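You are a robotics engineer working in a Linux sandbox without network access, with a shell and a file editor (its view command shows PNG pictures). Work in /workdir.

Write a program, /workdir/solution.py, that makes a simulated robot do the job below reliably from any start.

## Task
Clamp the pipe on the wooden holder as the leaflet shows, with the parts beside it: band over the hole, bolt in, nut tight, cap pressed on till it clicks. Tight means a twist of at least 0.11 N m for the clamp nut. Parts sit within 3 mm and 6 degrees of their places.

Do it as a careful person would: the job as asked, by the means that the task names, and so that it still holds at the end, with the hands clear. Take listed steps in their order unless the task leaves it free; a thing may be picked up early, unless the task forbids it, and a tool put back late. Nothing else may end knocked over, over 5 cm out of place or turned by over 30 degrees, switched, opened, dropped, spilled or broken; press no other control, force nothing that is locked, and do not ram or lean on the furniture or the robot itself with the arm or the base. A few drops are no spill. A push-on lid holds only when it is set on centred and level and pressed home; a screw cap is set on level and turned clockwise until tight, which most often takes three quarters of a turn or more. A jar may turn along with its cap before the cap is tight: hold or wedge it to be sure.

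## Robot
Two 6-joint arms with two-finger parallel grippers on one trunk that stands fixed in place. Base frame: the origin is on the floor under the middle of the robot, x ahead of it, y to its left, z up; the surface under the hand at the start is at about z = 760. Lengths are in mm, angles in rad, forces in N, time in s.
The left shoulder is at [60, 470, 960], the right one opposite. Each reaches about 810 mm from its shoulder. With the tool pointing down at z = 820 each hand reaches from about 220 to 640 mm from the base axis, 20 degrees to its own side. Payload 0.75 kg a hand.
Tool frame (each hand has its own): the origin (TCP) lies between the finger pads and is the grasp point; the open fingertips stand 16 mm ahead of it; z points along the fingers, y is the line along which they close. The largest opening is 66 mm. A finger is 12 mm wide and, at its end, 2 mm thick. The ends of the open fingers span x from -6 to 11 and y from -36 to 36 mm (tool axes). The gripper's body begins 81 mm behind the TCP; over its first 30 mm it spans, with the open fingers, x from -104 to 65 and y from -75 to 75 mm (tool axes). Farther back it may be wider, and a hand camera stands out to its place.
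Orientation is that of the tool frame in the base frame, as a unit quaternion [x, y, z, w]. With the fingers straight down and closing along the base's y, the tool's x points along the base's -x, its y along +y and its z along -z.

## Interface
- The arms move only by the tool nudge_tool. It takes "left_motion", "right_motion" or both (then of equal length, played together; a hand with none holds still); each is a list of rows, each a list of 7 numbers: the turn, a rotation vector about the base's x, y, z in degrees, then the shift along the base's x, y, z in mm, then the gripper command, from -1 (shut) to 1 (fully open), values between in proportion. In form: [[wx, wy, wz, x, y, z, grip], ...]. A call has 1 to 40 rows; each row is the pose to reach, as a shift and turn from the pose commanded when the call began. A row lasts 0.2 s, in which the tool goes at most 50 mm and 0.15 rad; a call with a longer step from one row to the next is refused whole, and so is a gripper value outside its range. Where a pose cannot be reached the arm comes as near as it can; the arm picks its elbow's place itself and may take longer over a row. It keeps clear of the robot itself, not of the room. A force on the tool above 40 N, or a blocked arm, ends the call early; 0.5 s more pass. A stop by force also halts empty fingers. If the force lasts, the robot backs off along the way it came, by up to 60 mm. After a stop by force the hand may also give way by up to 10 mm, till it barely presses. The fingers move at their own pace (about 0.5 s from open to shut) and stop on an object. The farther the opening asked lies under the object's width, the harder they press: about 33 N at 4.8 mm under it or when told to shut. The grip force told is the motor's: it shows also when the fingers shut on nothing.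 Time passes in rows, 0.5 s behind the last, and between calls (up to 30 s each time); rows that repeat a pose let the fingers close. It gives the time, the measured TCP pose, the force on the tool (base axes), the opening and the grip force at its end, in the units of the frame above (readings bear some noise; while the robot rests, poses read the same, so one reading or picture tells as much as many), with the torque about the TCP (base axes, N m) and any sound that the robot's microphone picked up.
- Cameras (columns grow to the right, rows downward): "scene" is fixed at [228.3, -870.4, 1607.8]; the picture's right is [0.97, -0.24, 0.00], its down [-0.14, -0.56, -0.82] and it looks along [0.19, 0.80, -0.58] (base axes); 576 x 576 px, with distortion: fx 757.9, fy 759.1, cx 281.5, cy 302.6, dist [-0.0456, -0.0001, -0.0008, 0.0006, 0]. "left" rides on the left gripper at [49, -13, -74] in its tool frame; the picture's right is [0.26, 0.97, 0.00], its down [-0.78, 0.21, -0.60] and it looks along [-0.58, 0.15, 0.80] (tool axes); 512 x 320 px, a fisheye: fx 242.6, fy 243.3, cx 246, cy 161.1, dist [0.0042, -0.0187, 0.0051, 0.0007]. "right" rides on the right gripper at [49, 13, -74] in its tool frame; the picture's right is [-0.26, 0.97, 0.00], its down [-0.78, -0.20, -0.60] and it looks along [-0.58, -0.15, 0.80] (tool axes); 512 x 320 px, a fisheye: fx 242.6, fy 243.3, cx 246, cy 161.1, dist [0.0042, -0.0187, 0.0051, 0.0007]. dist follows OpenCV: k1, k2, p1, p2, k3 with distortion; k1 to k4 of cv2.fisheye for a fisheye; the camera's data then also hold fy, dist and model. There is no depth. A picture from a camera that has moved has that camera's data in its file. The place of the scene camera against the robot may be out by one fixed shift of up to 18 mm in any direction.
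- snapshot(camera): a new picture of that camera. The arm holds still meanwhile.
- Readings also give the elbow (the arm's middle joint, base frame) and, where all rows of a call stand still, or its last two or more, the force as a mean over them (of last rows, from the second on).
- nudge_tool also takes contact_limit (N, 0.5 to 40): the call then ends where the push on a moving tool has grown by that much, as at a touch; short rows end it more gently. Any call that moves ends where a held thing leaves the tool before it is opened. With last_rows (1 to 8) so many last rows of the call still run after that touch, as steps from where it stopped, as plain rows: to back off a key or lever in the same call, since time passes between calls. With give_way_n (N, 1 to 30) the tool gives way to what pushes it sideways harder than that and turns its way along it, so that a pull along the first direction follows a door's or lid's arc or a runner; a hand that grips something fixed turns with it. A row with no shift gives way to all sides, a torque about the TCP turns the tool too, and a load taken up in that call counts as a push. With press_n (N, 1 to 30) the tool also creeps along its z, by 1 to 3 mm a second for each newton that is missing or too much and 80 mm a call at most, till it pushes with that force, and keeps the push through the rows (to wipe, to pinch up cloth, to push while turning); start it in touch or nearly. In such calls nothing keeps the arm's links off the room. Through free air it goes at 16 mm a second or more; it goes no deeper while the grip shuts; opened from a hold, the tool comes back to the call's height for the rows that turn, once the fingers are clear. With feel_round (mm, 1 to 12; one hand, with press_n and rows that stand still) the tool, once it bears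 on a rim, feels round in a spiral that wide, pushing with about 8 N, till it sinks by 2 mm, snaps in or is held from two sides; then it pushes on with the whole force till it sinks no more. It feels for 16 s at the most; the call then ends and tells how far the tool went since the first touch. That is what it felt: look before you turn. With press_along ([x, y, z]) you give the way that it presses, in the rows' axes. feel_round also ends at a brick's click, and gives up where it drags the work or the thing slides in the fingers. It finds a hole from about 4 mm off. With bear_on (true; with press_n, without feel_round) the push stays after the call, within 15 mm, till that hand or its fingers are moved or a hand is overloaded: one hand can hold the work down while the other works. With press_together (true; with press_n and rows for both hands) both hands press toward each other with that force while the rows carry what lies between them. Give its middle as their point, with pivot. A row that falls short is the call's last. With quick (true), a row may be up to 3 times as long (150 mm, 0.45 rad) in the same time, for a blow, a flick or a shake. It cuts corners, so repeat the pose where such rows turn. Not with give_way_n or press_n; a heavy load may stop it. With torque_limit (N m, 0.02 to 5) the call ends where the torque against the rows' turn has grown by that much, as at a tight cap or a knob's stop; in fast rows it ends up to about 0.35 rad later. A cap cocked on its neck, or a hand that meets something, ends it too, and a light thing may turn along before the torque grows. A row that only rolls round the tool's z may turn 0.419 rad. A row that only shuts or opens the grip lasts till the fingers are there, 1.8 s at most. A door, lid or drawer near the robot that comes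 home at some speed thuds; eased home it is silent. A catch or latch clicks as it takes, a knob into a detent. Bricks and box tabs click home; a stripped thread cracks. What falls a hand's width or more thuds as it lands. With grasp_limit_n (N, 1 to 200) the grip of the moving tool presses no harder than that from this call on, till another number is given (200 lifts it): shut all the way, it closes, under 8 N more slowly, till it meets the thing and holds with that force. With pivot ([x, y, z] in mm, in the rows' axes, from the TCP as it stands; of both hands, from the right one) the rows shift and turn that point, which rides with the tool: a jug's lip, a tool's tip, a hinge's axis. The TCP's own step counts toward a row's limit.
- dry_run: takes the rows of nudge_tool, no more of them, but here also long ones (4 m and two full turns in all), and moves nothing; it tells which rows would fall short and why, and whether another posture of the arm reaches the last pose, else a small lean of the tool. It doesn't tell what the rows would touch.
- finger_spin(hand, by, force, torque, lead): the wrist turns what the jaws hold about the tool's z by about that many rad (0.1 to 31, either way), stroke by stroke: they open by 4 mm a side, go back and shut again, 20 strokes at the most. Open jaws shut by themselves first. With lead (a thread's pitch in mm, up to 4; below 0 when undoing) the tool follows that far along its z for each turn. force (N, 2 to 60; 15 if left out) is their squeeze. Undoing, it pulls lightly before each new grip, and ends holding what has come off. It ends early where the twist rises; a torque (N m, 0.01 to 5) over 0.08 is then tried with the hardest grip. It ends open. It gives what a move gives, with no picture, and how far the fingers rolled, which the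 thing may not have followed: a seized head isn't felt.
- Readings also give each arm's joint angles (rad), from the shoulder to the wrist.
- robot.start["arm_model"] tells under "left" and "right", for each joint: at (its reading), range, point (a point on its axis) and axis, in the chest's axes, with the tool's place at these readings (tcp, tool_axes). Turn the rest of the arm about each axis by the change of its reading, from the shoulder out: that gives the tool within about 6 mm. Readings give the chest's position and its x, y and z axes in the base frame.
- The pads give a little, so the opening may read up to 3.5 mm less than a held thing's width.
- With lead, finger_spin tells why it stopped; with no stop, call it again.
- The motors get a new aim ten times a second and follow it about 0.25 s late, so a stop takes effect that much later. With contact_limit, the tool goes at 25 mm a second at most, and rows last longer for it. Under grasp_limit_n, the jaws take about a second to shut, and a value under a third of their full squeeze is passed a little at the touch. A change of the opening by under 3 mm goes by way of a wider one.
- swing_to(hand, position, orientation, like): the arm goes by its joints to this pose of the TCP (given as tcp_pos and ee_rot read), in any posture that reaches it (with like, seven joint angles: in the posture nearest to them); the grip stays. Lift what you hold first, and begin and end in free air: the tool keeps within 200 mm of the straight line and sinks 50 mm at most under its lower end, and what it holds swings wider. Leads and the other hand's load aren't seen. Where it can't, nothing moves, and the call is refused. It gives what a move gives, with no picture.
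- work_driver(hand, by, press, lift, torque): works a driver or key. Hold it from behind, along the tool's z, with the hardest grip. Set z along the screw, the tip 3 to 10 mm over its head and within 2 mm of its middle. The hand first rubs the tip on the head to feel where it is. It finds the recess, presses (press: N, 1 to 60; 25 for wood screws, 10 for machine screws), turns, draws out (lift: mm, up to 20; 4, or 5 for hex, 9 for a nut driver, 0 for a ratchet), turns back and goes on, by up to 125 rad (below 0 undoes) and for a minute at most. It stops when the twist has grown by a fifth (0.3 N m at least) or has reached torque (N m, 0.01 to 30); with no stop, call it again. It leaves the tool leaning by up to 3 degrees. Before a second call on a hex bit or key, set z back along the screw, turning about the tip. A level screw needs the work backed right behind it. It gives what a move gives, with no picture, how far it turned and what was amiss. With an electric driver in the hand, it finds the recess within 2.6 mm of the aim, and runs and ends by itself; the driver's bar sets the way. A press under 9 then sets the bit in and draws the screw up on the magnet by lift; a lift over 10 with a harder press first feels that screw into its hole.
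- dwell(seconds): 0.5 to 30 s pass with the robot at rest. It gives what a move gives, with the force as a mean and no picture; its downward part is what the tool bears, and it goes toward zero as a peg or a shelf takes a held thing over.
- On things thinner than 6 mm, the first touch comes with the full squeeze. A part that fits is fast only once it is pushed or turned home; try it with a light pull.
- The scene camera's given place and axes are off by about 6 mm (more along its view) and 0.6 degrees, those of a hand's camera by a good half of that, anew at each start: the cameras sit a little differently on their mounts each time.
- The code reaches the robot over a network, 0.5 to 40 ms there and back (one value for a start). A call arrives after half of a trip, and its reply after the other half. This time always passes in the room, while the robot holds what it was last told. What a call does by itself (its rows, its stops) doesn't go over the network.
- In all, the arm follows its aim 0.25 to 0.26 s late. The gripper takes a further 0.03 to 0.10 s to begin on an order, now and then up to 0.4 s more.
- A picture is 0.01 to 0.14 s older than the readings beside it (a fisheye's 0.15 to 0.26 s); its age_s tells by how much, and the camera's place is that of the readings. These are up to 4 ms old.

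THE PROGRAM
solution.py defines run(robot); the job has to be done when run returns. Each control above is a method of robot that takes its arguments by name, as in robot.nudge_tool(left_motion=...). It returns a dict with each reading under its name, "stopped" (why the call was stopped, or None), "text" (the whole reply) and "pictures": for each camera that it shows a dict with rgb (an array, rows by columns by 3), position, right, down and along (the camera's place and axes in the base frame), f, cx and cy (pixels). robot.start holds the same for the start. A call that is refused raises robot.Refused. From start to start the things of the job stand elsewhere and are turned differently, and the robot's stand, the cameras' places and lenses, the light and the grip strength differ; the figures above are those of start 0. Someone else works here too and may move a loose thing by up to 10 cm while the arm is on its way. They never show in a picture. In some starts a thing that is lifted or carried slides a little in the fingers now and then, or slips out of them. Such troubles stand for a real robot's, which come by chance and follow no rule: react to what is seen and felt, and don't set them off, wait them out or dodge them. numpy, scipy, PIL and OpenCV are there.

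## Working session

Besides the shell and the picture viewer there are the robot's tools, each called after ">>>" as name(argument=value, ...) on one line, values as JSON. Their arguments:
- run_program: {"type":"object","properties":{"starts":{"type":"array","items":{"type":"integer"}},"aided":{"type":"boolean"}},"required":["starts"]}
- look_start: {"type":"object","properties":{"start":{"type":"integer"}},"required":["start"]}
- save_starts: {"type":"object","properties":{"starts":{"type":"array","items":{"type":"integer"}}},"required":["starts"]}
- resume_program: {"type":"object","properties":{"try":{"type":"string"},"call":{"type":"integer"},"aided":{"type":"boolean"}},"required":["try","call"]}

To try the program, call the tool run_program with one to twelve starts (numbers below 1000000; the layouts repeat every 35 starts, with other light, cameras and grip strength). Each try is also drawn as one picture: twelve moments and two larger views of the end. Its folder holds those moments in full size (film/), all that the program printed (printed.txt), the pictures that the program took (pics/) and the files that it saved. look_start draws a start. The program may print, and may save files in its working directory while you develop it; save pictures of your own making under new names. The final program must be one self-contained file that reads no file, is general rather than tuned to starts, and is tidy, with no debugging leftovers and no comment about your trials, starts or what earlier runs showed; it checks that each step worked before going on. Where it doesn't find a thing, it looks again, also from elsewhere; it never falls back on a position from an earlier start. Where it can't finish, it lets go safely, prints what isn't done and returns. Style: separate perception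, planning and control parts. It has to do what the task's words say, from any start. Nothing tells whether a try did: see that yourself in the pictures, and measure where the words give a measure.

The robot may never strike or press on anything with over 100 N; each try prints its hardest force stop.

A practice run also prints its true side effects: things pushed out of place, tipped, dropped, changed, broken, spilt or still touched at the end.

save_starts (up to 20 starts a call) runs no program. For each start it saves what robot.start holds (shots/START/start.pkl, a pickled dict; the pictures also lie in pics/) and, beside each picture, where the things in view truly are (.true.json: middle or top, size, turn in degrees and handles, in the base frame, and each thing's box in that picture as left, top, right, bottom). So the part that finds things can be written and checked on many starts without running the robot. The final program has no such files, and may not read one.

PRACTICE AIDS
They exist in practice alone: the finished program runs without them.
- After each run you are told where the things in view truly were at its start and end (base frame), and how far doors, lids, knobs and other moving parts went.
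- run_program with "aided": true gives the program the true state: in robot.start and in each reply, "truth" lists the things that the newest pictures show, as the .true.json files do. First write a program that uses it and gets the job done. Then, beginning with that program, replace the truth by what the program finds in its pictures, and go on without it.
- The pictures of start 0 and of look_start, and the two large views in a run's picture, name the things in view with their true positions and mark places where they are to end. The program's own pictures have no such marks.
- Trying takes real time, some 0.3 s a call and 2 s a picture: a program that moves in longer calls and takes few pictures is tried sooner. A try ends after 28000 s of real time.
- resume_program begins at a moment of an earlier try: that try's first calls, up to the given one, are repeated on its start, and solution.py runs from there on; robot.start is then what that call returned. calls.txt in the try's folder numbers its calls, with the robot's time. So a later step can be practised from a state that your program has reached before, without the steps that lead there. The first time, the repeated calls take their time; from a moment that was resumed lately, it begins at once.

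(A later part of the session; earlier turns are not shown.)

```bash
cd /workdir && cat hooks.py && cat tl.sh sm.sh && cat tmp/cl.py && cat tmp/ed1.py
```

```text
# ---------------- dev hooks ----------------
import pickle as _pk, copy as _copy, time as _time, json as _json, traceback as _tb, resource as _res
np.set_printoptions(precision=2,suppress=True,linewidth=200)
import builtins as _bi
_logf=open('log.txt','w');_picf=open('pics.stream','wb');_callf=open('calls.stream','wb')
def print(*a,**k): _bi.print(*a,**k,file=_logf); _logf.flush()
def _dump(f,x): _pk.dump(x,f);f.flush()
_CAP=950
class _Cap(Exception): pass
_D=dict(grip={},truth={},fresh=set(),calls=0,wall={},H=None,t0=_time.time(),lay=None,moved={})
_NAMES=dict(band='steel band clamp',bolt='short carriage bolt',nut='clamp nut',cap='white end cap',socket='tall socket',leaflet='clamp leaflet')
_BACK={v:k for k,v in _NAMES.items()}
def _v(v,f='%.1f'): return '('+' '.join(f%x for x in v)+')'
def _tw(t): d=twist_of(t); return _v(d[:3])+_v(d[3:]/DEG)
def _slim(rep): return {a:b for a,b in rep.items() if a not in('pictures','truth','text')}
class _Robot:
    def __init__(s,r):
        _dump(_callf,('start',{},_slim(r.start),0)); s._r=r; s.start=r.start; s.Refused=r.Refused; s._note(r.start)
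        if 'nut' in _D['truth']:
            HT=_json.load(open('/workdir/holder_true.json'))
            for k in HT:
                tt=[t for c in('scene','left','right') for t in _json.load(open(f'/workdir/shots/{k}/pics/000_{c}.true.json'))['things'] if t['name']=='clamp nut']
                if np.allclose(tt[0]['centre'],_D['truth']['nut']['centre'],atol=1.5): _D['lay']=int(k);_D['H']=np.r_[HT[k][:2],760];print('LAYOUT',k,HT[k][:2])
    def _note(s,rep):
        if rep.get('truth') is not None: _D['fresh']=set()
        for t in rep.get('truth',[]) or []:
            n=_BACK.get(t['name'],t['name']);o=_D['truth'].get(n);B=_D.get('B')
            if o and B and np.linalg.norm(np.subtract(o['centre'],t['centre']))>8 and n not in _D['grip'] and B.parents.get(n)=='holder' and n not in B.mounted: print('  MOVED',n,o['centre'],'->',t['centre'],t['yaw'],t['tilt'],'at #%d'%_D['calls'])
            _D['truth'][n]=t;_D['fresh'].add(n)
            if B and B.parents.get(n) not in SIDES: _D['grip'].pop(n,None)
    def __getattr__(s,k):
        f=getattr(s._r,k)
        def g(**kw):
            if _D['calls']>=_CAP: raise _Cap()
            _D['calls']+=1;t=_time.time()
            rep=f(**kw); t=_time.time()-t; s._note(rep); _dump(_callf,(k,kw,_slim(rep),t))
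            w=_D['wall'].setdefault(k,[0,0]);w[0]+=1;w[1]+=t
            head=' '.join(l for l in rep['text'].split('\n') if not l.startswith(('time_s','left_','right_','chest')) and 'joints allow a turn' not in l and 'stops so far' not in l)
            if k!='snapshot' and (rep['stopped'] or head): print('  #%d %s: %s'%(_D['calls'],k,head[:200].replace('\n',' ')))
            return rep
        return g
_MID=dict(band=(-16,0,0),bolt=(0,0,15),nut=(0,0,4.15),cap=(0,0,13.5),socket=(0,0,32),leaflet=(0,0,94))
def _state(B,n):
    h=B.at(n,'holder');c=apply(h,_MID[n]);x=_v(h[:3,3])
    x+=' r%.1f y%.0f'%(roll_of(h),yaw_of(h)/DEG) if n=='band' else ' t%.0f y%.0f'%(np.arccos(np.clip(h[2,2],-1,1))/DEG,yaw_of(h)/DEG)
    if n in _D['fresh'] and _D['H'] is not None:
        t=_D['truth'][n];x+=' E'+_v(c-(t['centre']-_D['H']))+' T t%d y%d'%(t['tilt'],t['yaw']+90*(n in('band','nut','leaflet')))
    if B.parents[n] in SIDES and n in _D['grip']: x+=' slip'+_v(twist_of(inverse(_D['grip'][n])@B.at(n,B.parents[n]))*[1,1,1,57,57,57],'%.0f')
    return x
def _lean(B): return dict(B.__dict__,cov=None)
_pic0=Eyes.picture
def _picture(self,side,data=None):
    _D['B']=self.belief
    data=data or self.robot.snapshot(camera=side)['pictures'][side]
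    p=_pic0(self,side,data); p.no=_D['calls']; p.key=(p.no,side); p.fits={}
    _dump(_picf,dict(kind='pic',key=p.key,no=p.no,side=side,data=dict(data,rgb=cv2.imencode('.png',np.asarray(data['rgb']))[1]),gap=self.arms[side].gap,gaps={s:a.gap for s,a in self.arms.items()},holding={s:a.holding for s,a in self.arms.items()},before=self.belief.__dict__,truth={k:_D['truth'][k] for k in _D['fresh']},H=_D['H'],where=[f.name for f in _tb.extract_stack()[-9:-1]]))
    return p
Eyes.picture=_picture
_fit0=Eyes.fit
def _fit(self,picture,name,*a,**k):
    f=_fit0(self,picture,name,*a,**k); picture.fits[name]=f; return f
Eyes.fit=_fit
_see0=Eyes.see
def _see(self,picture,name,*a,**k):
    pre=self.belief.at(name,picture.camera); ok=_see0(self,picture,name,*a,**k); f=picture.fits[name]
    d=twist_of(inverse(pre)@self.belief.at(name,picture.camera));B=self.belief
    if name!='holder' or not ok or np.linalg.norm(d[:3])>2.5: print('  #%d %s %s %s %.2f n%d d%.1f/%.0f %s'%(picture.no,picture.side[0],name,'ok' if ok else 'NO',f.support,f.count,np.linalg.norm(d[:3]),np.linalg.norm(d[3:])/DEG,'' if name=='holder' else _state(B,name)))
    _dump(_picf,dict(kind='see',key=picture.key,name=name,fit=f.__dict__,after=_lean(B))); return ok
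Eyes.see=_see
_hang0=Belief.hang
def _hang(self,name,parent):
    _hang0(self,name,parent)
    if parent in SIDES: _D['grip'][name]=self.at(name,parent)
Belief.hang=_hang
def _wrap(cls,k,show,before=None):
    f=getattr(cls,k)
    def g(self,*a,**kw):
        if before: print('%s #%d t%.0f'%(before(self,*a,**kw),_D['calls'],_time.time()-_D['t0']))
        n=_D['calls'];r=f(self,*a,**kw);t=show and show(self,r,_D['calls']-n,*a,**kw)
        if t: print('  #%d %s %s'%(_D['calls'],k,t))
        return r
    setattr(cls,k,g)
def _F(s): return ' F'+_v(s.reply[s.side+'_contact_force'],'%.0f')
def _err(s,goal):
    m=s.miss(np.reshape(goal,(-1,4,4))[-1])
    return _v(-m[:3])+_v(-m[3:]/DEG)+_F(s)
def _tip(s): return _v(apply(s.belief.at(s.side,'holder'),(0,0,TIP_Z)))
_wrap(Arm,'settle',lambda s,r,n,goal,*a,**k:'%s %s n%d q2 %.2f %s'%(s.side[0],r,n,s.q[2],_err(s,goal)) if n>0 else '')
_wrap(Arm,'step',lambda s,r,n,goal,*a,**k:'%s %s tip%s'%(s.side[0],_err(s,goal),_tip(s)) if k.get('rest') or len(a)>3 else '')
_wrap(Arm,'line',lambda s,r,n,goal,*a,**k:'%s %s tip%s'%(s.side[0],_err(s,goal),_tip(s)) if k.get('touching') or (s.holding and (a[:1] or [20])[0]<=6) else '')
_wrap(Arm,'set_gap',lambda s,r,n,gap,*a,**k:'%s %.1f f %.1f'%(s.side[0],r,s.reply[s.side+'_finger_force']) if gap==0 or abs(r-gap)>2 else '')
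_wrap(Arm,'roll',lambda s,r,n,a,*b,**k:'%.0f %s q5 %.3f lag %.0f M %.2f gap %.1f tip%s'%(a/DEG,r,s.q[5],1000*s.lead[5],s.twist,s.gap,_tip(s))+_F(s))
_wrap(Arm,'push',lambda s,r,n,f,*a,**k:'%s%s tip%s lead%s'%(_v(f,'%.0f'),_F(s),_tip(s),_v(s.lead*1000,'%.0f')))
_wrap(Survey,'find',lambda s,r,n,name,*a,**k:'%s %.2f %s n%d'%(name,r[0],None if r[1] is None else (_v((s.belief.at(None,'holder')@r[1])[:3,3],'%.0f'),'T',name in _D['truth'] and _D['H'] is not None and _v(_D['truth'][name]['centre']-_D['H'],'%.0f')),len(s.pictures)))
_wrap(Chooser,'plan',lambda s,r,n,name,*a,**k:'%s %s'%(name,r and (r[0],GRASPS[name].index(r[1]),r[3] is not None and _v((s.belief.at(None,'holder')@r[3])[:3,3],'%.0f'))))
_wrap(Scout,'review',lambda s,r,n,*a,**k:str(r))
for _c,_ks in ((Job,'fit_band fit_bolt fit_nut fit_cap free_hands take_stock slip_on shove_band hook_band carry_band seat_bolt start_nut press_cap reach_for_nut square_neck'),(Scout,'look_round search inspect'),(Hands,'pick put_down lay_aside'),(Spanner,'tighten wrench true_up centre'),(Fitting,'leave back_out')):
    for _k in _ks.split():
        _wrap(_c,_k,None,lambda s,*a,_k=_k,**k:_k.upper()+' '+' '.join(x for x in a if isinstance(x,str)))
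_run0=run
def run(robot):
    try: _run0(_Robot(robot))
    except _Cap: print('CAPPED')
    except Exception: print(_tb.format_exc());raise
    finally:
        print('END calls',_D['calls'],'wall %.0f cpu %.0f mem %.0f'%(_time.time()-_D['t0'],_time.process_time(),_res.getrusage(0).ru_maxrss/1024),{k:(v[0],round(v[1])) for k,v in _D['wall'].items()})
#!/bin/bash
# tl.sh run first last : log between call numbers, without plain successful looks
awk -v a=$2 -v b=$3 '{ if (match($0,/#[0-9]+/)) n=substr($0,RSTART+1,RLENGTH-1)+0; if (n>=a && n<=b) print }' /workdir/runs/$1/log.txt | cut -c1-${W:-150}
#!/bin/bash
# sm.sh run : summary of all starts of a run
for d in /workdir/runs/$1_start*; do echo "== $(basename $d) $(grep LAYOUT $d/log.txt) $(grep -E '^FIT_' $d/log.txt | awk '{printf "%s%s ",substr($1,5,2),$2}')"; grep -E "Setback|END|Not done|CAPPED|MOVED|Trace|review.*False|limit at|blocked" $d/log.txt | cut -c1-${W:-110}; done
from show import *
run,a,b,side=sys.argv[1],int(sys.argv[2]),int(sys.argv[3]),sys.argv[4]
for i,(k,kw,rep,t) in enumerate(stream('runs/'+run+'/calls.stream')):
    if a<=i<=b and k!='snapshot':
        m=kw.get(side+'_motion')
        print(i,'rows',m and len(m),m and np.round(m[-1],1),'q',np.round(joints_of(side,rep),3).tolist(),'tcp',rep[side+'_tcp_pos'],'F',rep[side+'_contact_force'],rep['stopped'] or '')
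import re
def sub(f,a,b,n=1):
    p='/workdir/src/'+f;s=open(p).read()
    assert s.count(a)>=1,(f,a)
    assert n==0 or s.count(a)==n,(f,a,s.count(a))
    open(p,'w').write(s.replace(a,b))
def cut(f,a,b,new=''):
    """replace from the start of a up to (not including) b; b None = end of file"""
    p='/workdir/src/'+f;s=open(p).read()
    assert s.count(a)==1,(f,a,s.count(a))
    i=s.index(a);j=len(s) if b is None else s.index(b,i+1)
    open(p,'w').write(s[:i]+new+s[j:])
```

```bash
cd /workdir && W=170 ./tl.sh 024_start7 120 260 | head -120
```

```text
  #120 r band ok 0.37 n189 d0.1/0 (-0.0 -40.2 49.3) r3.9 y0 E(1.3 -0.5 -0.6) T t4 y0
  #120 r bolt ok 0.40 n52 d0.3/0 (-49.7 -40.4 39.6) t2 y-90 E(2.1 -0.9 -0.4) T t2 y-93 slip(2 1 0 0 -0 -0)
  #121 step l (-4.0 -1.2 1.1)(-1.3 -1.4 -0.2) F(1 -3 0) tip(-44.8 -42.2 66.6)
  #122 l band ok 0.33 n114 d0.2/1 (-0.1 -42.2 49.3) r7.0 y0 E(0.3 -0.5 0.2) T t6 y0
  #123 r band ok 0.36 n186 d0.1/0 (-0.1 -42.2 49.3) r6.7 y0 E(0.3 -0.5 0.2) T t6 y0
  #122 l bolt ok 0.41 n32 d0.5/0 (-45.2 -42.2 41.5) t2 y-90 E(1.7 -0.2 0.5) T t2 y-93 slip(2 1 0 -0 -0 -0)
  #123 r bolt ok 0.38 n50 d0.3/0 (-45.1 -42.3 41.3) t2 y-90 E(1.7 -0.3 0.3) T t2 y-93 slip(2 1 -0 0 -0 -0)
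CARRY_BAND  #123 t324
  #124 line l (-1.8 -1.4 -0.2)(-0.3 0.4 -0.4) F(8 -12 -3) tip(-45.9 -2.8 66.4)
  #125 l band ok 0.31 n100 d0.4/1 (-0.1 -3.6 49.2) r6.8 y0 E(1.4 -0.9 0.1) T t6 y0
  #126 r band ok 0.40 n213 d0.1/0 (-0.1 -3.6 49.2) r6.7 y0 E(1.3 -0.9 0.1) T t6 y0
  #125 l bolt ok 0.29 n32 d0.5/0 (-46.9 -2.6 41.3) t0 y-90 E(2.5 0.2 0.3) T t0 y-94 slip(2 1 -0 -0 -1 0)
  #126 r bolt ok 0.31 n53 d0.3/0 (-47.0 -2.5 41.5) t1 y-90 E(2.4 0.3 0.5) T t0 y-94 slip(2 1 0 -0 -1 -0)
  #128 settle l True n2 q2 1.13 (-0.6 -0.6 0.6)(0.2 0.3 -0.2) F(4 -4 1)
  #129 l band ok 0.31 n99 d0.7/1 (-0.1 -0.2 49.2) r6.1 y0 E(1.3 -0.5 -0.0) T t3 y0
  #130 r band ok 0.36 n211 d0.0/1 (-0.1 -0.2 49.2) r6.7 y-0 E(1.3 -0.5 0.1) T t3 y0
  #129 l bolt ok 0.32 n35 d0.6/0 (-47.6 0.5 40.4) t0 y-90 E(1.7 0.2 0.4) T t1 y-94 slip(2 1 0 0 -1 -0)
  #130 r bolt ok 0.31 n53 d0.1/0 (-47.7 0.5 40.3) t1 y-90 E(1.8 0.1 0.3) T t1 y-94 slip(2 1 0 -0 -1 -0)
SEAT_BOLT  #130 t341
  #131 step l (-1.1 -1.4 1.8)(0.0 -1.1 -0.2) F(4 -5 -0) tip(-40.7 -1.0 66.3)
SQUARE_NECK  #131 t345
  #132 line l (-1.2 -0.4 0.1)(0.1 0.1 -0.5) F(-2 5 -3) tip(-41.9 -1.4 66.4)
  #133 l band ok 0.30 n119 d0.4/1 (-0.0 -0.8 49.3) r8.2 y0 E(1.5 -0.1 0.6) T t6 y0
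  #134 r band ok 0.34 n214 d0.1/0 (-0.0 -0.8 49.3) r8.5 y0 E(1.4 -0.1 0.6) T t6 y0
  #133 l bolt ok 0.28 n31 d0.4/0 (-42.4 -0.9 41.2) t1 y-91 E(2.5 -0.3 0.1) T t1 y-92 slip(2 1 0 0 -0 -0)
  #134 r bolt ok 0.28 n52 d0.2/0 (-42.6 -0.9 41.2) t1 y-91 E(2.4 -0.2 0.2) T t1 y-92 slip(2 1 0 0 -1 -0)
  #135 step l (-3.2 -1.5 -0.6)(0.3 -2.3 -0.3) F(-4 7 2) tip(-38.7 -1.2 63.4)
  #136 step l (-5.3 -2.2 -0.3)(-1.2 -1.1 -0.3) F(1 -3 -0) tip(-37.3 -1.9 63.4)
  #137 step l (-1.6 0.3 1.0)(-0.5 -1.0 0.0) F(-2 4 -2) tip(-37.5 0.6 63.2)
LEAVE  #137 t364
  #141 l band ok 0.39 n195 d0.2/1 (-0.1 0.3 49.3) r0.7 y0 E(1.2 -0.0 -0.6) T t0 y0
  #142 r band ok 0.38 n220 d0.0/0 (-0.1 0.3 49.3) r0.8 y-0 E(1.2 -0.0 -0.5) T t0 y0
  #146 r band ok 0.44 n212 d0.6/1 (0.1 0.9 49.4) r-1.4 y-0 E(1.4 0.6 -1.0) T t0 y0
  #146 r bolt ok 0.38 n56 d0.5/1 (-39.2 0.7 37.8) t1 y0 E(1.0 -0.7 -0.2) T t0 y-90
  #148 r band ok 0.43 n205 d0.3/1 (0.0 0.9 49.4) r-1.1 y-0 E(1.3 0.6 -0.9) T t0 y0
  #148 r bolt ok 0.32 n52 d0.2/0 (-39.5 0.8 38.0) t0 y0 E(0.9 -0.5 -0.0) T t0 y-90
  #150 r band ok 0.42 n212 d0.5/2 (0.1 0.7 49.4) r0.5 y-0 E(1.4 0.4 -0.5) T t0 y0
  #150 r bolt ok 0.38 n51 d0.1/0 (-39.4 0.6 37.9) t0 y0 E(0.9 -0.7 -0.1) T t0 y-90
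  #150 review {'band': np.True_, 'bolt': np.True_}
Setback: the bolt is not home.
FREE_HANDS  #150 t406
TAKE_STOCK bolt #151 t413
  #153 r band ok 0.41 n213 d0.5/2 (0.1 1.0 49.4) r-1.5 y-0 E(1.4 0.7 -1.1) T t0 y0
  #153 r bolt ok 0.39 n58 d0.4/1 (-39.4 0.7 37.8) t0 y0 E(0.8 -0.7 -0.2) T t0 y-90
  #155 r band ok 0.42 n209 d0.3/1 (0.0 1.0 49.4) r-1.4 y-0 E(1.3 0.8 -1.0) T t0 y0
  #155 r bolt ok 0.27 n56 d0.2/0 (-39.3 0.9 37.9) t0 y0 E(1.0 -0.5 -0.1) T t0 y-90
  #157 r band ok 0.38 n212 d0.4/1 (-0.0 0.7 49.3) r1.4 y-0 E(1.3 0.5 -0.3) T t0 y0
  #157 r bolt ok 0.40 n52 d0.1/0 (-39.2 0.6 37.9) t0 y0 E(1.0 -0.7 -0.1) T t0 y-90
  #157 review {'band': np.True_, 'bolt': np.True_}
FIT_BOLT  #157 t430
  #157 plan bolt ('left', 10, False)
PICK left bolt #157 t430
  #161 l bolt ok 0.32 n52 d0.4/0 (-39.1 1.0 37.9) t0 y-90 E(1.2 -0.2 -0.1) T t0 y-90
  #163 l bolt ok 0.32 n50 d0.2/0 (-39.2 0.9 38.0) t0 y-90 E(1.1 -0.3 -0.0) T t0 y-90
  #166 l bolt ok 0.31 n50 d0.1/0 (-39.2 0.9 38.0) t0 y-90 E(1.2 -0.3 0.0) T t0 y-90
  #167 step l (0.5 -0.9 -0.1)(0.1 -0.2 -0.2) F(-3 4 1) tip(-36.9 -1.4 64.1)
  #168 settle l True n1 q2 1.10 (-0.9 0.1 -0.1)(0.3 0.2 -0.0) F(1 -2 0)
  #169 set_gap l 7.8 f 31.7
  #172 line l (0.0 0.5 -1.3)(0.2 0.0 0.0) F(-0 0 -5) tip(-37.7 -0.1 64.6)
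SQUARE_NECK  #172 t470
  #173 line l (-0.2 -0.9 0.9)(-0.1 -0.2 -0.4) F(-2 3 -1) tip(-37.9 -1.1 65.5)
  #174 l band ok 0.31 n132 d0.5/0 (-0.0 0.3 49.3) r7.4 y0 E(1.4 -0.1 0.3) T t5 y0
  #175 r band ok 0.32 n218 d0.1/0 (-0.0 0.3 49.3) r7.7 y0 E(1.4 -0.0 0.4) T t5 y0
  #174 l bolt ok 0.30 n23 d0.6/1 (-39.3 -0.6 40.3) t1 y-90 E(1.9 0.2 0.3) T t1 y-89 slip(1 -0 0 1 -0 0)
  #175 r bolt NO 0.25 n52 d0.0/0 (-39.3 -0.6 40.3) t1 y-90 E(1.9 0.2 0.3) T t1 y-89 slip(1 -0 0 1 -0 0)
CARRY_BAND  #175 t479
  #177 settle l True n2 q2 1.09 (-1.2 0.6 0.8)(-0.6 -0.1 -0.2) F(-4 5 -1)
  #178 l band ok 0.30 n131 d0.2/0 (-0.0 0.1 49.3) r7.4 y-0 E(1.4 -0.2 0.3) T t5 y0
  #179 r band ok 0.31 n217 d0.1/0 (-0.0 0.1 49.3) r7.0 y0 E(1.4 -0.2 0.2) T t5 y0
  #178 l bolt ok 0.30 n23 d0.4/0 (-39.8 -0.5 40.2) t1 y-90 E(2.4 0.3 0.2) T t1 y-89 slip(1 0 -0 1 0 -0)
  #179 r bolt ok 0.25 n52 d0.6/0 (-40.1 -0.3 40.6) t1 y-90 E(2.1 0.6 0.6) T t1 y-89 slip(0 -0 0 1 -0 -0)
  #185 settle l True n6 q2 1.09 (-0.5 0.2 1.5)(-1.0 -0.4 -0.2) F(2 -3 -0)
  #186 l band ok 0.30 n129 d0.0/0 (-0.0 -0.0 49.3) r7.4 y0 E(1.4 -0.3 0.3) T t5 y0
  #187 r band ok 0.33 n216 d0.1/1 (0.0 -0.1 49.3) r6.8 y0 E(1.4 -0.4 0.2) T t5 y0
  #186 l bolt ok 0.33 n23 d0.5/1 (-40.5 -0.7 40.8) t1 y-90 E(1.6 0.1 0.8) T t1 y-89 slip(0 -0 0 1 -0 -0)
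  #187 r bolt NO 0.22 n49 d0.0/0 (-40.5 -0.7 40.8) t1 y-90 E(1.6 0.1 0.8) T t1 y-89 slip(0 -0 0 1 -0 -0)
  #193 settle l True n6 q2 1.10 (-0.4 0.4 1.5)(-1.1 -0.4 -0.2) F(1 -1 -0)
  #194 l band ok 0.31 n128 d0.1/0 (-0.0 -0.0 49.3) r7.5 y0 E(1.4 -0.3 0.4) T t5 y0
  #195 r band ok 0.35 n217 d0.2/1 (-0.1 0.0 49.4) r8.2 y0 E(1.4 -0.3 0.6) T t5 y0
  #194 l bolt ok 0.29 n23 d0.5/0 (-40.7 -0.8 40.8) t1 y-90 E(1.5 0.2 0.8) T t1 y-89 slip(1 -0 0 1 -0 -0)
  #195 r bolt NO 0.23 n50 d0.0/0 (-40.7 -0.8 40.8) t1 y-90 E(1.5 0.2 0.8) T t1 y-89 slip(1 -0 0 1 -0 -0)
  #202 settle l True n7 q2 1.10 (-0.2 0.5 1.6)(-1.1 -0.4 -0.2) F(1 -0 -0)
  #203 l band ok 0.29 n129 d0.2/1 (-0.0 -0.2 49.3) r6.4 y0 E(1.4 -0.5 0.1) T t5 y0
  #204 r band ok 0.34 n213 d0.1/0 (-0.0 -0.2 49.3) r6.3 y0 E(1.4 -0.5 0.1) T t5 y0
  #203 l bolt ok 0.28 n22 d0.3/0 (-40.6 -0.7 40.8) t1 y-90 E(1.6 0.2 0.8) T t0 y-89 slip(0 0 0 1 -0 -0)
  #204 r bolt ok 0.31 n49 d0.1/0 (-40.7 -0.7 40.9) t1 y-90 E(1.4 0.3 0.9) T t0 y-89 slip(0 0 0 1 -0 -0)
  #211 settle l False n7 q2 1.10 (-0.3 0.3 1.7)(-1.2 -0.6 -0.2) F(1 -1 -0)
  #212 l band ok 0.31 n128 d0.1/0 (-0.0 -0.3 49.3) r7.7 y0 E(1.4 0.4 0.4) T t5 y0
  #213 r band ok 0.31 n214 d0.1/0 (0.0 -0.3 49.3) r7.3 y0 E(1.4 0.3 0.3) T t5 y0
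  #212 l bolt ok 0.30 n25 d0.6/0 (-40.9 -1.0 41.0) t1 y-90 E(1.3 0.0 1.0) T t0 y-89 slip(1 -0 0 1 -1 -0)
  #213 r bolt NO 0.23 n48 d0.0/0 (-40.9 -1.0 41.0) t1 y-90 E(1.3 0.0 1.0) T t0 y-89 slip(1 -0 0 1 -1 -0)
SEAT_BOLT  #213 t525
  #214 step l (-0.6 0.2 1.9)(-1.1 -0.5 -0.2) F(-4 5 -0) tip(-39.7 -1.2 66.2)
SQUARE_NECK  #214 t527
  #215 line l (-0.4 -0.5 0.4)(-0.0 -0.1 -0.4) F(-1 3 -2) tip(-40.1 -1.7 66.6)
  #216 l band ok 0.31 n126 d0.3/0 (-0.0 -1.1 49.3) r7.9 y0 E(1.4 -0.4 0.5) T t6 y0
  #217 r band ok 0.31 n214 d0.0/0 (-0.0 -1.1 49.3) r7.6 y0 E(1.4 -0.4 0.4) T t6 y0
  #216 l bolt ok 0.32 n25 d0.5/1 (-41.8 -1.3 41.5) t1 y-91 E(1.3 0.6 0.5) T t0 y-90 slip(1 -0 0 1 -0 0)
  #217 r bolt ok 0.29 n50 d0.1/0 (-41.8 -1.3 41.5) t2 y-91 E(1.1 0.7 0.5) T t0 y-90 slip(1 -0 0 2 -0 0)
  #218 step l (-2.8 -0.1 -0.9)(-1.3 -1.3 -0.1) F(-6 8 2) tip(-37.8 -1.6 63.2)
  #219 step l (-2.7 -0.1 0.3)(-1.3 -2.3 -0.1) F(-3 4 -2) tip(-34.1 -1.6 64.1)
  #220 step l (-1.8 -0.1 1.9)(-1.3 -2.3 -0.0) F(0 -1 -0) tip(-34.0 -1.6 64.2)
LEAVE  #220 t541
  #224 l band ok 0.37 n195 d0.1/0 (-0.0 -2.0 49.3) r0.2 y-0 E(1.3 -0.3 -0.7) T t0 y0
  #225 r band ok 0.37 n205 d0.2/1 (-0.1 -1.9 49.3) r0.9 y-0 E(1.2 -0.2 -0.4) T t0 y0
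  #229 r band ok 0.39 n206 d0.6/2 (0.1 -1.4 49.4) r-0.2 y-0 E(1.4 0.3 -0.7) T t0 y0
  #229 r bolt ok 0.41 n45 d0.4/0 (-35.5 -1.6 37.8) t0 y0 E(0.7 -0.0 -0.2) T t0 y-90
  #231 r band ok 0.41 n211 d0.8/1 (0.0 -1.2 49.3) r-1.8 y-0 E(1.3 0.6 -1.2) T t0 y0
  #231 r bolt ok 0.28 n51 d0.6/0 (-34.9 -1.2 37.9) t0 y-0 E(1.3 0.4 -0.1) T t0 y-90
  #233 r band ok 0.43 n215 d0.3/2 (0.1 -1.9 49.3) r0.4 y-0 E(1.4 -0.1 -0.6) T t0 y0
  #233 r bolt ok 0.33 n48 d0.4/0 (-35.9 -1.7 38.1) t0 y-0 E(0.4 0.0 0.1) T t0 y-90
  #233 review {'band': np.True_, 'bolt': np.True_}
FIT_NUT  #233 t574
INSPECT nut #233 t574
  #237 l nut ok 0.44 n68 d2.0/2 (-92.0 64.9 0.1) t0 y25 E(0.3 0.6 0.2) T t0 y208
  #239 l nut ok 0.42 n68 d2.2/1 (-91.0 64.5 0.1) t0 y26 E(1.3 0.2 0.2) T t0 y208
  #239 plan nut ('left', 1, False)
PICK left nut #239 t600
  #242 l nut ok 0.47 n68 d0.8/2 (-91.2 64.3 0.1) t0 y28 E(1.1 0.0 0.2) T t0 y208
  #244 l nut ok 0.46 n68 d0.5/0 (-91.0 64.4 0.1) t0 y28 E(1.3 0.1 0.2) T t0 y208
```

```bash
cd /workdir && grep -n "FIT_\|TIGHTEN\|TRUE_UP" runs/024_start7/log.txt; W=150 ./tl.sh 024_start7 250 480 | grep -v " band ok\|holder" | tail -95
```

```text
21:FIT_BAND  #30 t100
59:FIT_BOLT  #74 t200
157:FIT_BOLT  #157 t430
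220:FIT_NUT  #233 t574
259:TIGHTEN  #272 t685
488:TRUE_UP  #523 t1222
499:FIT_CAP  #532 t1257
  #352 l nut ok 0.37 n68 d0.3/2 (-35.6 -5.5 62.7) t0 y2 E(1.7 0.2 -0.1) T t0 y-58
  #354 settle l True n1 q2 0.73 (0.7 0.2 1.4)(0.6 -0.2 0.2) F(2 -2 -0)
  #355 roll -120 True q5 -1.930 lag -14 M -0.07 gap 24.7 tip(-33.6 -4.7 63.3) F(6 -7 0)
  #358 settle l True n3 q2 0.74 (0.1 -1.5 -0.1)(1.4 -0.3 -0.0) F(5 -7 -0)
  #359 set_gap l 13.5 f 30.4
CENTRE  #359 t851
  #360 step l (-0.4 -4.1 -0.1)(0.6 -0.2 0.1) F(9 -11 1) tip(-34.1 -3.0 63.2)
  #361 step l (-0.9 -3.9 -0.2)(1.6 -0.4 0.2) F(8 -10 1) tip(-34.3 0.3 63.2)
  #362 roll 201 True q5 1.557 lag 12 M 0.13 gap 13.4 tip(-37.7 -2.7 62.5) F(5 -7 -0)
  #364 l nut ok 0.36 n68 d0.8/1 (-35.4 -2.0 61.4) t1 y41 E(0.9 0.8 -0.4) T t0 y100
  #366 settle l True n1 q2 0.76 (1.1 0.2 -0.8)(2.1 -0.8 0.1) F(-0 1 0)
  #367 roll -180 True q5 -1.578 lag -6 M -0.06 gap 24.5 tip(-32.8 -1.6 60.8) F(4 -4 -1)
  #369 settle l True n2 q2 0.76 (0.0 -1.4 -0.6)(0.5 1.1 0.0) F(4 -5 0)
  #370 set_gap l 13.3 f 31.3
CENTRE  #370 t887
  #371 roll 178 True q5 1.555 lag 13 M 0.08 gap 13.2 tip(-36.2 -4.4 62.1) F(7 -10 2)
  #373 l nut ok 0.35 n67 d0.4/1 (-34.8 -5.1 60.7) t0 y41 E(0.5 -0.4 -0.1) T t0 y-79
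  #375 settle l True n1 q2 0.76 (0.5 -0.7 0.3)(0.2 0.1 -0.1) F(-1 2 -1)
  #376 roll -180 True q5 -1.595 lag -8 M -0.10 gap 24.3 tip(-33.9 -4.8 60.6) F(-1 -0 -2)
  #382 settle l True n6 q2 0.77 (-0.1 -1.4 -1.3)(0.8 -0.7 0.3) F(0 -2 -1)
  #383 set_gap l 13.6 f 31.2
CENTRE  #383 t921
  #384 step l (-0.8 -4.4 0.0)(0.6 -0.2 0.1) F(10 -12 2) tip(-33.5 -3.4 61.3)
  #385 step l (-1.8 -2.8 0.0)(1.9 -0.4 0.3) F(-1 1 -1) tip(-34.0 1.2 61.3)
  #386 nudge_tool: stopped in row 17 (left hand): the torque grew by the amount asked; the commanded pose is now the measured one
  #386 roll 182 False q5 0.396 lag 0 M -0.03 gap 13.5 tip(-35.9 -0.0 61.6) F(-8 9 1)
WRENCH  #386 t934
  #387 roll 2 True q5 0.414 lag 10 M 0.15 gap 13.5 tip(-35.8 0.1 62.0) F(-10 12 -2)
  #388 roll 2 True q5 0.440 lag 12 M 0.16 gap 13.5 tip(-35.9 -0.5 61.4) F(4 -5 1)
  #389 roll 2 True q5 0.468 lag 12 M 0.25 gap 13.5 tip(-36.1 -0.8 61.3) F(-2 2 -1)
  #390 roll 2 True q5 0.492 lag 16 M 0.26 gap 13.5 tip(-36.3 -1.0 61.3) F(-2 2 1)
  #391 roll 2 True q5 0.515 lag 21 M 0.28 gap 13.5 tip(-36.5 -1.2 61.3) F(-2 2 -0)
  #392 roll 2 True q5 0.545 lag 19 M 0.32 gap 13.5 tip(-36.6 -1.3 61.5) F(-3 2 0)
  #394 l nut ok 0.29 n68 d0.7/3 (-35.5 0.3 60.1) t0 y33 E(1.8 0.1 -0.8) T t0 y156
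  #396 settle l True n1 q2 0.77 (1.4 0.2 0.1)(0.7 0.2 0.1) F(-5 6 -1)
  #397 roll -60 True q5 -0.476 lag -10 M -0.07 gap 24.3 tip(-32.3 -1.4 64.8) F(-7 9 -2)
  #399 settle l True n2 q2 0.77 (-0.2 0.0 -0.4)(1.1 0.0 0.3) F(5 -6 0)
  #400 set_gap l 13.5 f 30.7
WRENCH  #400 t954
  #401 roll 2 True q5 -0.457 lag 10 M 0.14 gap 13.5 tip(-33.0 -0.9 62.5) F(-3 4 1)
  #402 roll 2 True q5 -0.428 lag 9 M 0.11 gap 13.5 tip(-32.9 -0.8 62.7) F(-4 4 1)
  #403 roll 2 True q5 -0.400 lag 9 M 0.15 gap 13.5 tip(-32.9 -0.8 62.7) F(-5 4 0)
  #404 roll 2 True q5 -0.374 lag 11 M 0.13 gap 13.5 tip(-32.9 -0.9 62.8) F(-3 5 -0)
  #405 roll 2 True q5 -0.349 lag 14 M 0.05 gap 13.5 tip(-33.0 -0.9 62.8) F(-3 4 -0)
  #406 roll 2 True q5 -0.318 lag 11 M 0.10 gap 13.5 tip(-33.4 -1.7 64.6) F(-5 6 0)
  #407 roll 2 True q5 -0.290 lag 12 M 0.08 gap 13.5 tip(-33.3 -1.9 64.6) F(-2 1 0)
  #408 roll 2 True q5 -0.264 lag 14 M 0.07 gap 13.5 tip(-33.3 -2.0 64.7) F(-2 1 1)
  #409 roll 2 True q5 -0.236 lag 14 M 0.06 gap 13.5 tip(-33.2 -2.2 64.6) F(-1 1 -2)
  #410 roll 2 True q5 -0.206 lag 12 M 0.11 gap 13.5 tip(-33.3 -2.3 64.6) F(-2 3 0)
  #411 roll 2 True q5 -0.173 lag 7 M 0.06 gap 13.5 tip(-33.1 -2.6 64.8) F(-3 3 -0)
  #412 roll 2 True q5 -0.152 lag 14 M 0.08 gap 13.5 tip(-33.2 -2.7 64.8) F(-2 2 -0)
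  #414 l nut ok 0.31 n68 d0.1/1 (-34.9 -0.7 60.5) t0 y21 E(1.4 0.0 0.6) T t0 y141
  #418 settle l True n3 q2 0.76 (-0.0 0.3 2.6)(1.0 0.0 0.2) F(-5 5 1)
  #419 roll -60 True q5 -1.187 lag -4 M -0.12 gap 24.4 tip(-30.3 -3.3 69.9) F(1 -2 0)
  #423 settle l True n4 q2 0.77 (0.8 -0.1 0.4)(1.4 -0.4 0.2) F(3 -4 2)
  #424 set_gap l 13.6 f 31.0
CENTRE  #424 t981
  #425 roll 158 True q5 1.576 lag 6 M 0.12 gap 13.5 tip(-38.2 -5.6 63.2) F(4 -6 -0)
  #427 l nut ok 0.26 n68 d0.6/0 (-35.0 -5.2 59.4) t0 y40 E(1.3 -0.5 -0.4) T t0 y-17
  #429 roll -180 True q5 -1.560 lag -9 M -0.07 gap 24.6 tip(-31.8 -4.4 67.5) F(2 -3 1)
  #437 settle l True n8 q2 0.76 (-0.2 -0.6 0.2)(0.8 -0.3 0.1) F(3 -4 1)
  #438 set_gap l 13.6 f 30.9
CENTRE  #438 t1015
  #439 step l (-0.3 -2.2 0.4)(0.8 0.1 0.3) F(-2 2 0) tip(-33.5 -0.9 63.0)
  #440 roll 180 True q5 1.564 lag 11 M 0.16 gap 13.6 tip(-36.7 -3.4 62.0) F(-8 9 -4)
  #442 l nut ok 0.28 n68 d0.5/1 (-35.4 -3.6 58.9) t0 y41 E(0.9 0.1 0.0) T t0 y163
  #445 settle l True n2 q2 0.75 (0.4 -0.5 -0.0)(0.7 0.8 0.1) F(4 -6 1)
  #446 roll -180 True q5 -1.571 lag -6 M -0.07 gap 24.3 tip(-31.9 -4.7 65.4) F(-5 6 -0)
  #447 settle l True n1 q2 0.75 (-0.3 -0.6 0.2)(1.5 -0.2 0.3) F(4 -5 1)
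  #448 set_gap l 13.6 f 31.1
CENTRE  #448 t1050
  #449 nudge_tool: stopped in row 17 (left hand): the torque grew by the amount asked; the commanded pose is now the measured one
  #449 roll 180 False q5 0.452 lag 0 M -0.07 gap 13.5 tip(-35.2 -7.5 60.9) F(8 -8 2)
WRENCH  #449 t1063
  #450 roll 2 True q5 0.469 lag 11 M 0.15 gap 13.5 tip(-35.4 -6.8 61.1) F(5 -7 -0)
  #451 roll 2 True q5 0.489 lag 19 M 0.15 gap 13.5 tip(-35.6 -6.1 61.0) F(-4 5 -3)
  #452 roll 2 True q5 0.525 lag 11 M 0.07 gap 13.5 tip(-35.9 -6.5 61.1) F(-4 5 -2)
  #453 roll 2 True q5 0.552 lag 12 M 0.06 gap 13.5 tip(-36.0 -6.7 60.9) F(-1 2 -1)
  #454 roll 2 True q5 0.578 lag 14 M 0.11 gap 13.5 tip(-36.0 -6.5 61.1) F(3 -4 -2)
  #455 roll 2 True q5 0.607 lag 13 M 0.16 gap 13.5 tip(-36.2 -6.3 61.3) F(-10 11 -4)
  #456 roll 2 True q5 0.637 lag 11 M 0.09 gap 13.5 tip(-36.3 -6.3 61.1) F(2 -4 -1)
  #457 roll 2 True q5 0.660 lag 16 M 0.12 gap 13.5 tip(-36.2 -7.2 60.7) F(4 -6 -1)
  #458 roll 2 True q5 0.691 lag 13 M 0.13 gap 13.5 tip(-36.5 -6.7 60.8) F(-7 8 -4)
  #459 roll 2 True q5 0.716 lag 16 M 0.10 gap 13.5 tip(-36.6 -6.7 60.7) F(3 -4 -1)
  #460 roll 2 True q5 0.749 lag 11 M 0.07 gap 13.5 tip(-36.4 -6.9 60.6) F(8 -11 2)
  #461 roll 2 True q5 0.771 lag 17 M 0.11 gap 13.5 tip(-36.6 -6.7 60.9) F(-5 6 -3)
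  #463 l nut ok 0.24 n68 d0.4/3 (-36.0 -5.2 58.3) t0 y27 E(1.3 -0.4 0.4) T t0 y25
  #465 roll -120 True q5 -1.321 lag -7 M -0.08 gap 24.6 tip(-30.3 -0.7 60.2) F(4 -4 -0)
  #470 settle l True n5 q2 0.80 (1.4 1.1 -1.0)(-0.9 0.5 0.2) F(2 -1 -3)
  #471 set_gap l 13.7 f 30.3
CENTRE  #471 t1107
  #472 step l (-1.1 -2.2 0.1)(0.5 -0.0 0.1) F(6 -6 0) tip(-33.8 -1.3 60.9)
  #473 roll 165 True q5 1.555 lag 18 M 0.12 gap 13.7 tip(-40.1 -2.3 60.4) F(1 -2 1)
  #475 l nut ok 0.27 n68 d1.2/1 (-38.2 -1.3 57.0) t1 y40 E(1.1 -1.6 -0.9) T t1 y220
  #477 roll -120 True q5 -0.536 lag -10 M -0.08 gap 23.5 tip(-36.6 -2.1 61.1) F(6 -8 1)
```

```bash
cd /workdir && W=150 ./tl.sh 024_start7 475 535 | grep -v " band ok\|holder"; tail -5 runs/024_start7/log.txt; tail -30 runs/024_start7/printed.txt | cut -c1-250; ls runs/024_start7
```

```text
  #475 l nut ok 0.27 n68 d1.2/1 (-38.2 -1.3 57.0) t1 y40 E(1.1 -1.6 -0.9) T t1 y220
  #477 roll -120 True q5 -0.536 lag -10 M -0.08 gap 23.5 tip(-36.6 -2.1 61.1) F(6 -8 1)
  #483 settle l True n6 q2 0.83 (-1.8 0.5 0.9)(-1.1 1.2 0.1) F(-1 2 0)
  #484 set_gap l 13.2 f 30.8
CENTRE  #484 t1145
  #485 step l (-2.5 -0.9 0.1)(-0.0 -0.1 0.2) F(6 -7 1) tip(-36.7 -1.5 62.5)
  #486 step l (-2.9 -1.7 0.1)(0.1 -0.2 0.2) F(3 -4 -1) tip(-36.6 -1.4 62.5)
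  #487 step l (-2.8 -0.9 -0.1)(0.6 -0.4 0.2) F(-1 1 1) tip(-36.5 0.2 62.3)
  #488 step l (-1.5 0.2 0.0)(0.3 -0.7 0.3) F(6 -6 -1) tip(-35.2 -1.2 62.4)
  #489 roll 61 True q5 0.515 lag 18 M 0.16 gap 13.2 tip(-36.0 -0.1 62.9) F(-9 11 -0)
  #491 l nut ok 0.22 n68 d0.3/3 (-35.6 -0.3 57.3) t0 y43 E(1.7 -0.6 0.5) T t0 y162
  #494 settle l True n2 q2 0.84 (-1.5 0.7 0.9)(-0.2 -0.4 -0.0) F(4 -4 0)
  #495 roll -120 True q5 -1.597 lag -10 M -0.10 gap 24.7 tip(-33.4 3.2 60.0) F(7 -6 -0)
  #496 settle l True n1 q2 0.87 (0.1 0.4 -0.6)(-0.4 -1.1 0.4) F(9 -10 2)
  #497 set_gap l 13.9 f 31.0
CENTRE  #497 t1176
  #498 step l (-2.2 -0.1 0.0)(-0.2 -0.1 0.0) F(-2 1 -0) tip(-33.4 1.5 60.5)
  #499 step l (-2.6 -0.3 0.0)(-0.4 -0.2 0.2) F(0 -1 0) tip(-33.3 1.4 60.5)
  #500 step l (-2.5 -0.5 -0.0)(-0.5 -0.3 0.2) F(8 -9 2) tip(-33.1 1.3 60.5)
  #501 step l (-2.5 -0.8 -0.0)(-0.5 -0.3 0.2) F(6 -8 2) tip(-33.1 1.3 60.4)
  #502 nudge_tool: stopped in row 13 (left hand): the torque grew by the amount asked; the commanded pose is now the measured one
  #502 roll 152 False q5 -0.922 lag 0 M -0.04 gap 13.8 tip(-32.6 0.2 61.0) F(-4 6 0)
WRENCH  #502 t1194
  #503 roll 2 True q5 -0.915 lag 21 M 0.26 gap 13.8 tip(-32.6 0.2 60.9) F(0 -0 -1)
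  #504 roll 2 True q5 -0.888 lag 22 M 0.25 gap 13.8 tip(-32.7 0.1 60.9) F(-2 1 -0)
  #505 roll 2 True q5 -0.859 lag 21 M 0.26 gap 13.8 tip(-32.7 0.1 60.9) F(-2 1 1)
  #506 roll 2 True q5 -0.829 lag 19 M 0.27 gap 13.8 tip(-32.7 0.1 60.9) F(-2 1 0)
  #507 roll 2 True q5 -0.803 lag 21 M 0.28 gap 13.8 tip(-32.7 0.0 61.0) F(-3 2 0)
  #508 roll 2 True q5 -0.773 lag 19 M 0.31 gap 13.8 tip(-32.7 0.0 61.0) F(-2 1 -0)
  #509 roll 2 True q5 -0.747 lag 21 M 0.33 gap 13.8 tip(-32.7 0.0 61.0) F(-2 2 0)
  #511 l nut ok 0.23 n60 d0.4/3 (-35.5 0.8 56.9) t0 y53 E(1.8 0.5 0.1) T t0 y114
  #513 roll 60 True q5 0.295 lag 20 M 0.07 gap 23.9 tip(-32.9 -2.6 60.8) F(7 -7 1)
  #518 settle l True n5 q2 0.91 (1.0 1.2 -0.8)(-1.9 -1.3 0.0) F(4 -3 -0)
  #519 set_gap l 13.4 f 31.5
WRENCH  #519 t1216
  #520 roll 2 True q5 0.295 lag 26 M 0.35 gap 13.4 tip(-34.7 -2.0 59.9) F(8 -8 1)
  #522 l nut ok 0.23 n68 d0.3/4 (-36.0 -0.2 57.3) t0 y54 E(1.3 -0.5 0.4) T t0 y114
TRUE_UP  #523 t1222
  #528 r bolt ok 0.30 n37 d0.3/1 (-36.5 0.6 37.8) t1 y-0 E(0.7 0.2 -0.2) T t0 y-96
  #528 r nut ok 0.23 n68 d0.6/4 (-36.6 0.3 56.7) t0 y-4 E(0.7 0.0 -0.1) T t0 y114
  #530 r bolt ok 0.32 n36 d0.3/0 (-36.6 0.6 38.0) t0 y0 E(0.7 0.3 -0.0) T t0 y-96
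  #530 r nut ok 0.33 n68 d0.4/3 (-35.8 0.5 56.7) t0 y13 E(1.5 0.2 -0.2) T t0 y114
  #532 r bolt ok 0.32 n32 d0.3/0 (-37.0 0.5 38.0) t0 y0 E(0.3 0.2 0.0) T t0 y-96
  #532 r nut ok 0.26 n68 d0.2/1 (-36.7 0.3 57.1) t0 y51 E(0.6 0.0 0.2) T t0 y114
  #532 review {'band': np.True_, 'bolt': np.True_, 'nut': np.True_}
FIT_CAP  #532 t1257
INSPECT cap #532 t1257
  #534 r cap ok 0.50 n65 d1.3/0 (-77.7 -263.0 0.4) t0 y2 E(0.5 -1.3 0.9) T t0 y98
  #534 plan cap ('right', 11, False)
PICK right cap #534 t1266
  #567 r cap ok 0.55 n64 d0.7/0 (-0.1 -61.6 50.3) t90 y-0 E(1.2 -1.4 0.3) T t90 y-180
  #568 l cap ok 0.38 n70 d0.2/0 (-0.0 -61.5 50.2) t90 y-0 E(1.2 -1.3 0.2) T t90 y-180
FREE_HANDS  #568 t1360
The pipe is clamped.
END calls 571 wall 1375 cpu 116 mem 190 {'nudge_tool': (413, 1064), 'snapshot': (158, 192)}
calls.stream
calls.txt
film
film.png
log.txt
pics
pics.stream
printed.txt
solution.py
```

```bash
cd /workdir && grep -n "FIT_\|TIGHTEN\|TRUE_UP\|Setback" runs/024_start2/log.txt; W=150 ./tl.sh 024_start2 425 466 | grep -v " band ok\|holder" | tail -50;  W=150 ./tl.sh 024_start2 615 638 | grep -v " band ok\|holder" | tail -30; W=150 ./tl.sh 024_start2 672 692 | grep -v " band ok\|holder" | tail -30
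```

```text
19:FIT_BAND  #30 t97
70:FIT_BOLT  #99 t256
159:FIT_NUT  #173 t446
197:TIGHTEN  #212 t539
405:Setback: the fingers slipped off the nut.
418:FIT_NUT  #464 t967
431:TIGHTEN  #483 t1020
562:Setback: the fingers slipped off the nut.
575:FIT_NUT  #637 t1401
588:TIGHTEN  #657 t1455
615:Setback: the fingers slipped off the nut.
628:FIT_NUT  #691 t1549
643:TIGHTEN  #718 t1600
651:Setback: the fingers slipped off the nut.
664:FIT_NUT  #734 t1651
676:TIGHTEN  #755 t1701
703:Setback: the fingers slipped off the nut.
716:FIT_NUT  #793 t1794
727:TIGHTEN  #813 t1840
757:TRUE_UP  #847 t1892
768:FIT_CAP  #856 t1919
  #428 settle l True n5 q2 0.77 (1.0 -0.9 1.1)(-1.2 -0.2 -0.4) F(5 -7 -0)
  #429 set_gap l 13.5 f 33.1
CENTRE  #429 t886
  #430 roll 58 True q5 0.688 lag -2 M 0.12 gap 13.2 tip(-37.4 -7.6 70.5) F(-2 0 0)
  #432 l nut ok 0.34 n60 d0.5/4 (-38.6 -1.9 61.2) t0 y46 E(2.7 -0.2 -0.7) T t0 y104
  #435 settle l True n2 q2 0.78 (-1.3 -0.2 -0.7)(-0.9 0.3 -0.4) F(6 -6 0)
  #436 roll -60 True q5 -0.518 lag -18 M -0.08 gap 24.2 tip(-35.9 -5.0 62.4) F(1 0 -0)
  #438 settle l True n2 q2 0.78 (0.1 -0.7 -1.3)(-0.8 -0.1 0.1) F(-3 5 -2)
  #439 set_gap l 13.3 f 32.9
CENTRE  #439 t904
  #440 step l (-1.6 -2.4 0.1)(0.3 -0.7 -0.2) F(3 -3 0) tip(-33.2 -4.0 62.9)
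  #441 roll 59 True q5 0.689 lag -3 M 0.09 gap 13.3 tip(-37.9 -6.2 66.7) F(-11 10 -2)
  #443 l nut ok 0.35 n60 d0.3/1 (-37.2 -0.2 60.8) t0 y41 E(2.1 -0.5 -1.0) T t0 y43
  #445 settle l True n1 q2 0.78 (0.8 -0.4 1.3)(-0.8 -0.1 -0.0) F(2 -2 0)
  #446 roll -60 True q5 -0.501 lag -18 M -0.05 gap 24.4 tip(-32.5 -3.0 62.6) F(9 -10 -1)
  #450 settle l True n4 q2 0.77 (0.1 -0.4 0.1)(-0.6 0.0 -0.5) F(-2 5 -2)
  #451 set_gap l 13.0 f 33.2
CENTRE  #451 t924
  #452 step l (1.1 -1.9 3.3)(-0.2 -1.1 -0.2) F(4 -5 0) tip(-30.0 -3.8 70.3)
  #453 nudge_tool: stopped in row 8 (left hand): the held thing left the tool; the commanded pose is now the measured one
  #453 roll 58 False q5 0.682 lag 1 M -0.01 gap 0.2 tip(-31.9 -7.3 76.5) F(-5 5 -1)
Setback: the fingers slipped off the nut.
FREE_HANDS  #453 t931
TAKE_STOCK nut #458 t947
  #460 r bolt NO 0.23 n19 d0.0/0 (-38.8 0.4 38.0) t0 y-0 E(0.5 0.1 0.0) T t0 y-87
  #460 r nut ok 0.40 n68 d0.1/3 (-38.2 0.4 61.0) t0 y-3 E(1.1 0.1 0.2) T t0 y-9
  #462 r bolt ok 0.27 n20 d1.1/0 (-37.3 1.0 38.0) t0 y0 E(2.0 0.7 -0.0) T t0 y-87
  #462 r nut ok 0.43 n68 d0.3/1 (-38.0 0.9 60.8) t0 y51 E(1.2 0.6 -0.0) T t0 y-9
  #464 r bolt ok 0.26 n25 d0.5/0 (-40.8 0.4 38.1) t0 y0 E(-1.5 0.1 0.1) T t0 y-87
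  #464 r nut ok 0.28 n68 d0.2/1 (-36.8 0.4 59.1) t0 y51 E(2.5 0.1 -1.7) T t0 y-9
  #464 review {'band': np.True_, 'bolt': np.True_, 'nut': np.True_}
FIT_NUT  #464 t967
REACH_FOR_NUT  #464 t967
  #618 settle l True n3 q2 0.79 (0.1 1.3 -0.3)(0.2 -0.6 0.2) F(-3 3 -2)
  #619 roll -120 True q5 -1.243 lag -8 M -0.06 gap 24.9 tip(-31.0 4.9 61.5) F(0 -0 -1)
  #620 settle l True n1 q2 0.79 (0.1 -1.3 0.0)(-0.0 -0.9 0.3) F(2 -4 -0)
  #621 set_gap l 13.4 f 33.4
CENTRE  #621 t1329
  #622 step l (-0.8 0.0 1.5)(-0.5 0.0 0.1) F(-6 7 1) tip(-31.5 0.6 63.6)
  #623 roll 101 True q5 0.721 lag 17 M 0.09 gap 13.4 tip(-33.5 -3.3 65.0) F(-6 5 -1)
WRENCH  #623 t1356
  #624 roll 2 True q5 0.750 lag 17 M 0.16 gap 13.4 tip(-33.7 -2.9 65.0) F(-4 3 -0)
  #625 roll 2 True q5 0.782 lag 14 M 0.07 gap 13.3 tip(-34.0 -3.6 65.2) F(-7 8 -0)
  #626 roll 2 True q5 0.817 lag 8 M 0.12 gap 0.0 tip(-36.3 -7.3 70.3) F(-10 10 1)
Setback: the fingers slipped off the nut.
FREE_HANDS  #626 t1361
TAKE_STOCK nut #631 t1380
  #633 r bolt ok 0.36 n30 d0.3/0 (-34.8 -1.4 37.8) t0 y0 E(1.4 0.2 -0.2) T t0 y-94
  #633 r nut ok 0.32 n66 d0.4/2 (-34.4 -1.0 57.4) t0 y22 E(1.9 0.7 -0.5) T t0 y25
  #635 r bolt ok 0.19 n25 d0.3/0 (-33.6 -0.8 37.8) t0 y-0 E(2.6 0.8 -0.2) T t0 y-94
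  #635 r nut ok 0.36 n65 d0.5/1 (-34.3 -0.8 57.4) t0 y11 E(2.0 0.9 -0.4) T t0 y25
  #637 r bolt ok 0.29 n34 d0.1/0 (-34.8 -1.3 37.9) t0 y0 E(1.4 0.4 -0.1) T t0 y-94
  #637 r nut ok 0.24 n68 d0.2/1 (-33.8 -1.4 57.0) t0 y21 E(2.5 0.3 -0.8) T t0 y25
  #637 review {'band': np.True_, 'bolt': np.True_, 'nut': np.True_}
FIT_NUT  #637 t1401
REACH_FOR_NUT  #637 t1401
  #672 l nut ok 0.22 n59 d0.5/3 (-33.9 1.3 57.4) t0 y43 E(2.4 0.0 -0.4) T t0 y-76
  #675 settle l True n2 q2 0.76 (0.1 1.3 -2.1)(-0.0 0.2 -0.0) F(5 -5 -3)
  #676 roll -60 True q5 -0.510 lag -11 M -0.05 gap 24.2 tip(-32.2 0.8 60.7) F(-5 8 -1)
  #677 settle l True n1 q2 0.74 (1.0 -0.0 0.8)(0.0 0.0 0.4) F(-8 10 -1)
  #678 set_gap l 13.1 f 33.1
CENTRE  #678 t1513
  #679 step l (0.2 -0.8 3.7)(-0.5 -0.2 0.0) F(-0 -2 0) tip(-28.8 -2.6 66.7)
  #680 nudge_tool: stopped in row 4 (left hand): the held thing left the tool; the commanded pose is now the measured one
  #680 roll 60 False q5 -0.332 lag -1 M -0.10 gap 0.3 tip(-27.1 -3.1 70.7) F(-4 5 0)
Setback: the fingers slipped off the nut.
FREE_HANDS  #680 t1517
TAKE_STOCK nut #685 t1531
  #687 r bolt ok 0.28 n31 d0.1/0 (-34.3 -0.0 37.9) t0 y0 E(1.0 0.6 -0.1) T t0 y-88
  #687 r nut ok 0.29 n66 d0.5/2 (-33.9 -0.2 57.2) t0 y32 E(1.4 0.5 -0.6) T t0 y-82
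  #689 r bolt ok 0.23 n25 d0.2/0 (-33.4 0.6 38.1) t0 y-0 E(1.8 1.3 0.1) T t0 y-88
  #689 r nut ok 0.37 n66 d0.4/3 (-34.1 0.1 57.1) t0 y33 E(1.2 0.8 -0.7) T t0 y-82
  #691 r bolt ok 0.24 n33 d0.1/0 (-34.2 -0.0 38.0) t0 y0 E(1.1 0.6 -0.0) T t0 y-88
  #691 r nut ok 0.25 n68 d0.4/0 (-35.2 -0.3 59.1) t0 y40 E(0.2 0.4 1.2) T t0 y-82
  #691 review {'band': np.True_, 'bolt': np.True_, 'nut': np.True_}
FIT_NUT  #691 t1549
REACH_FOR_NUT  #691 t1549
```

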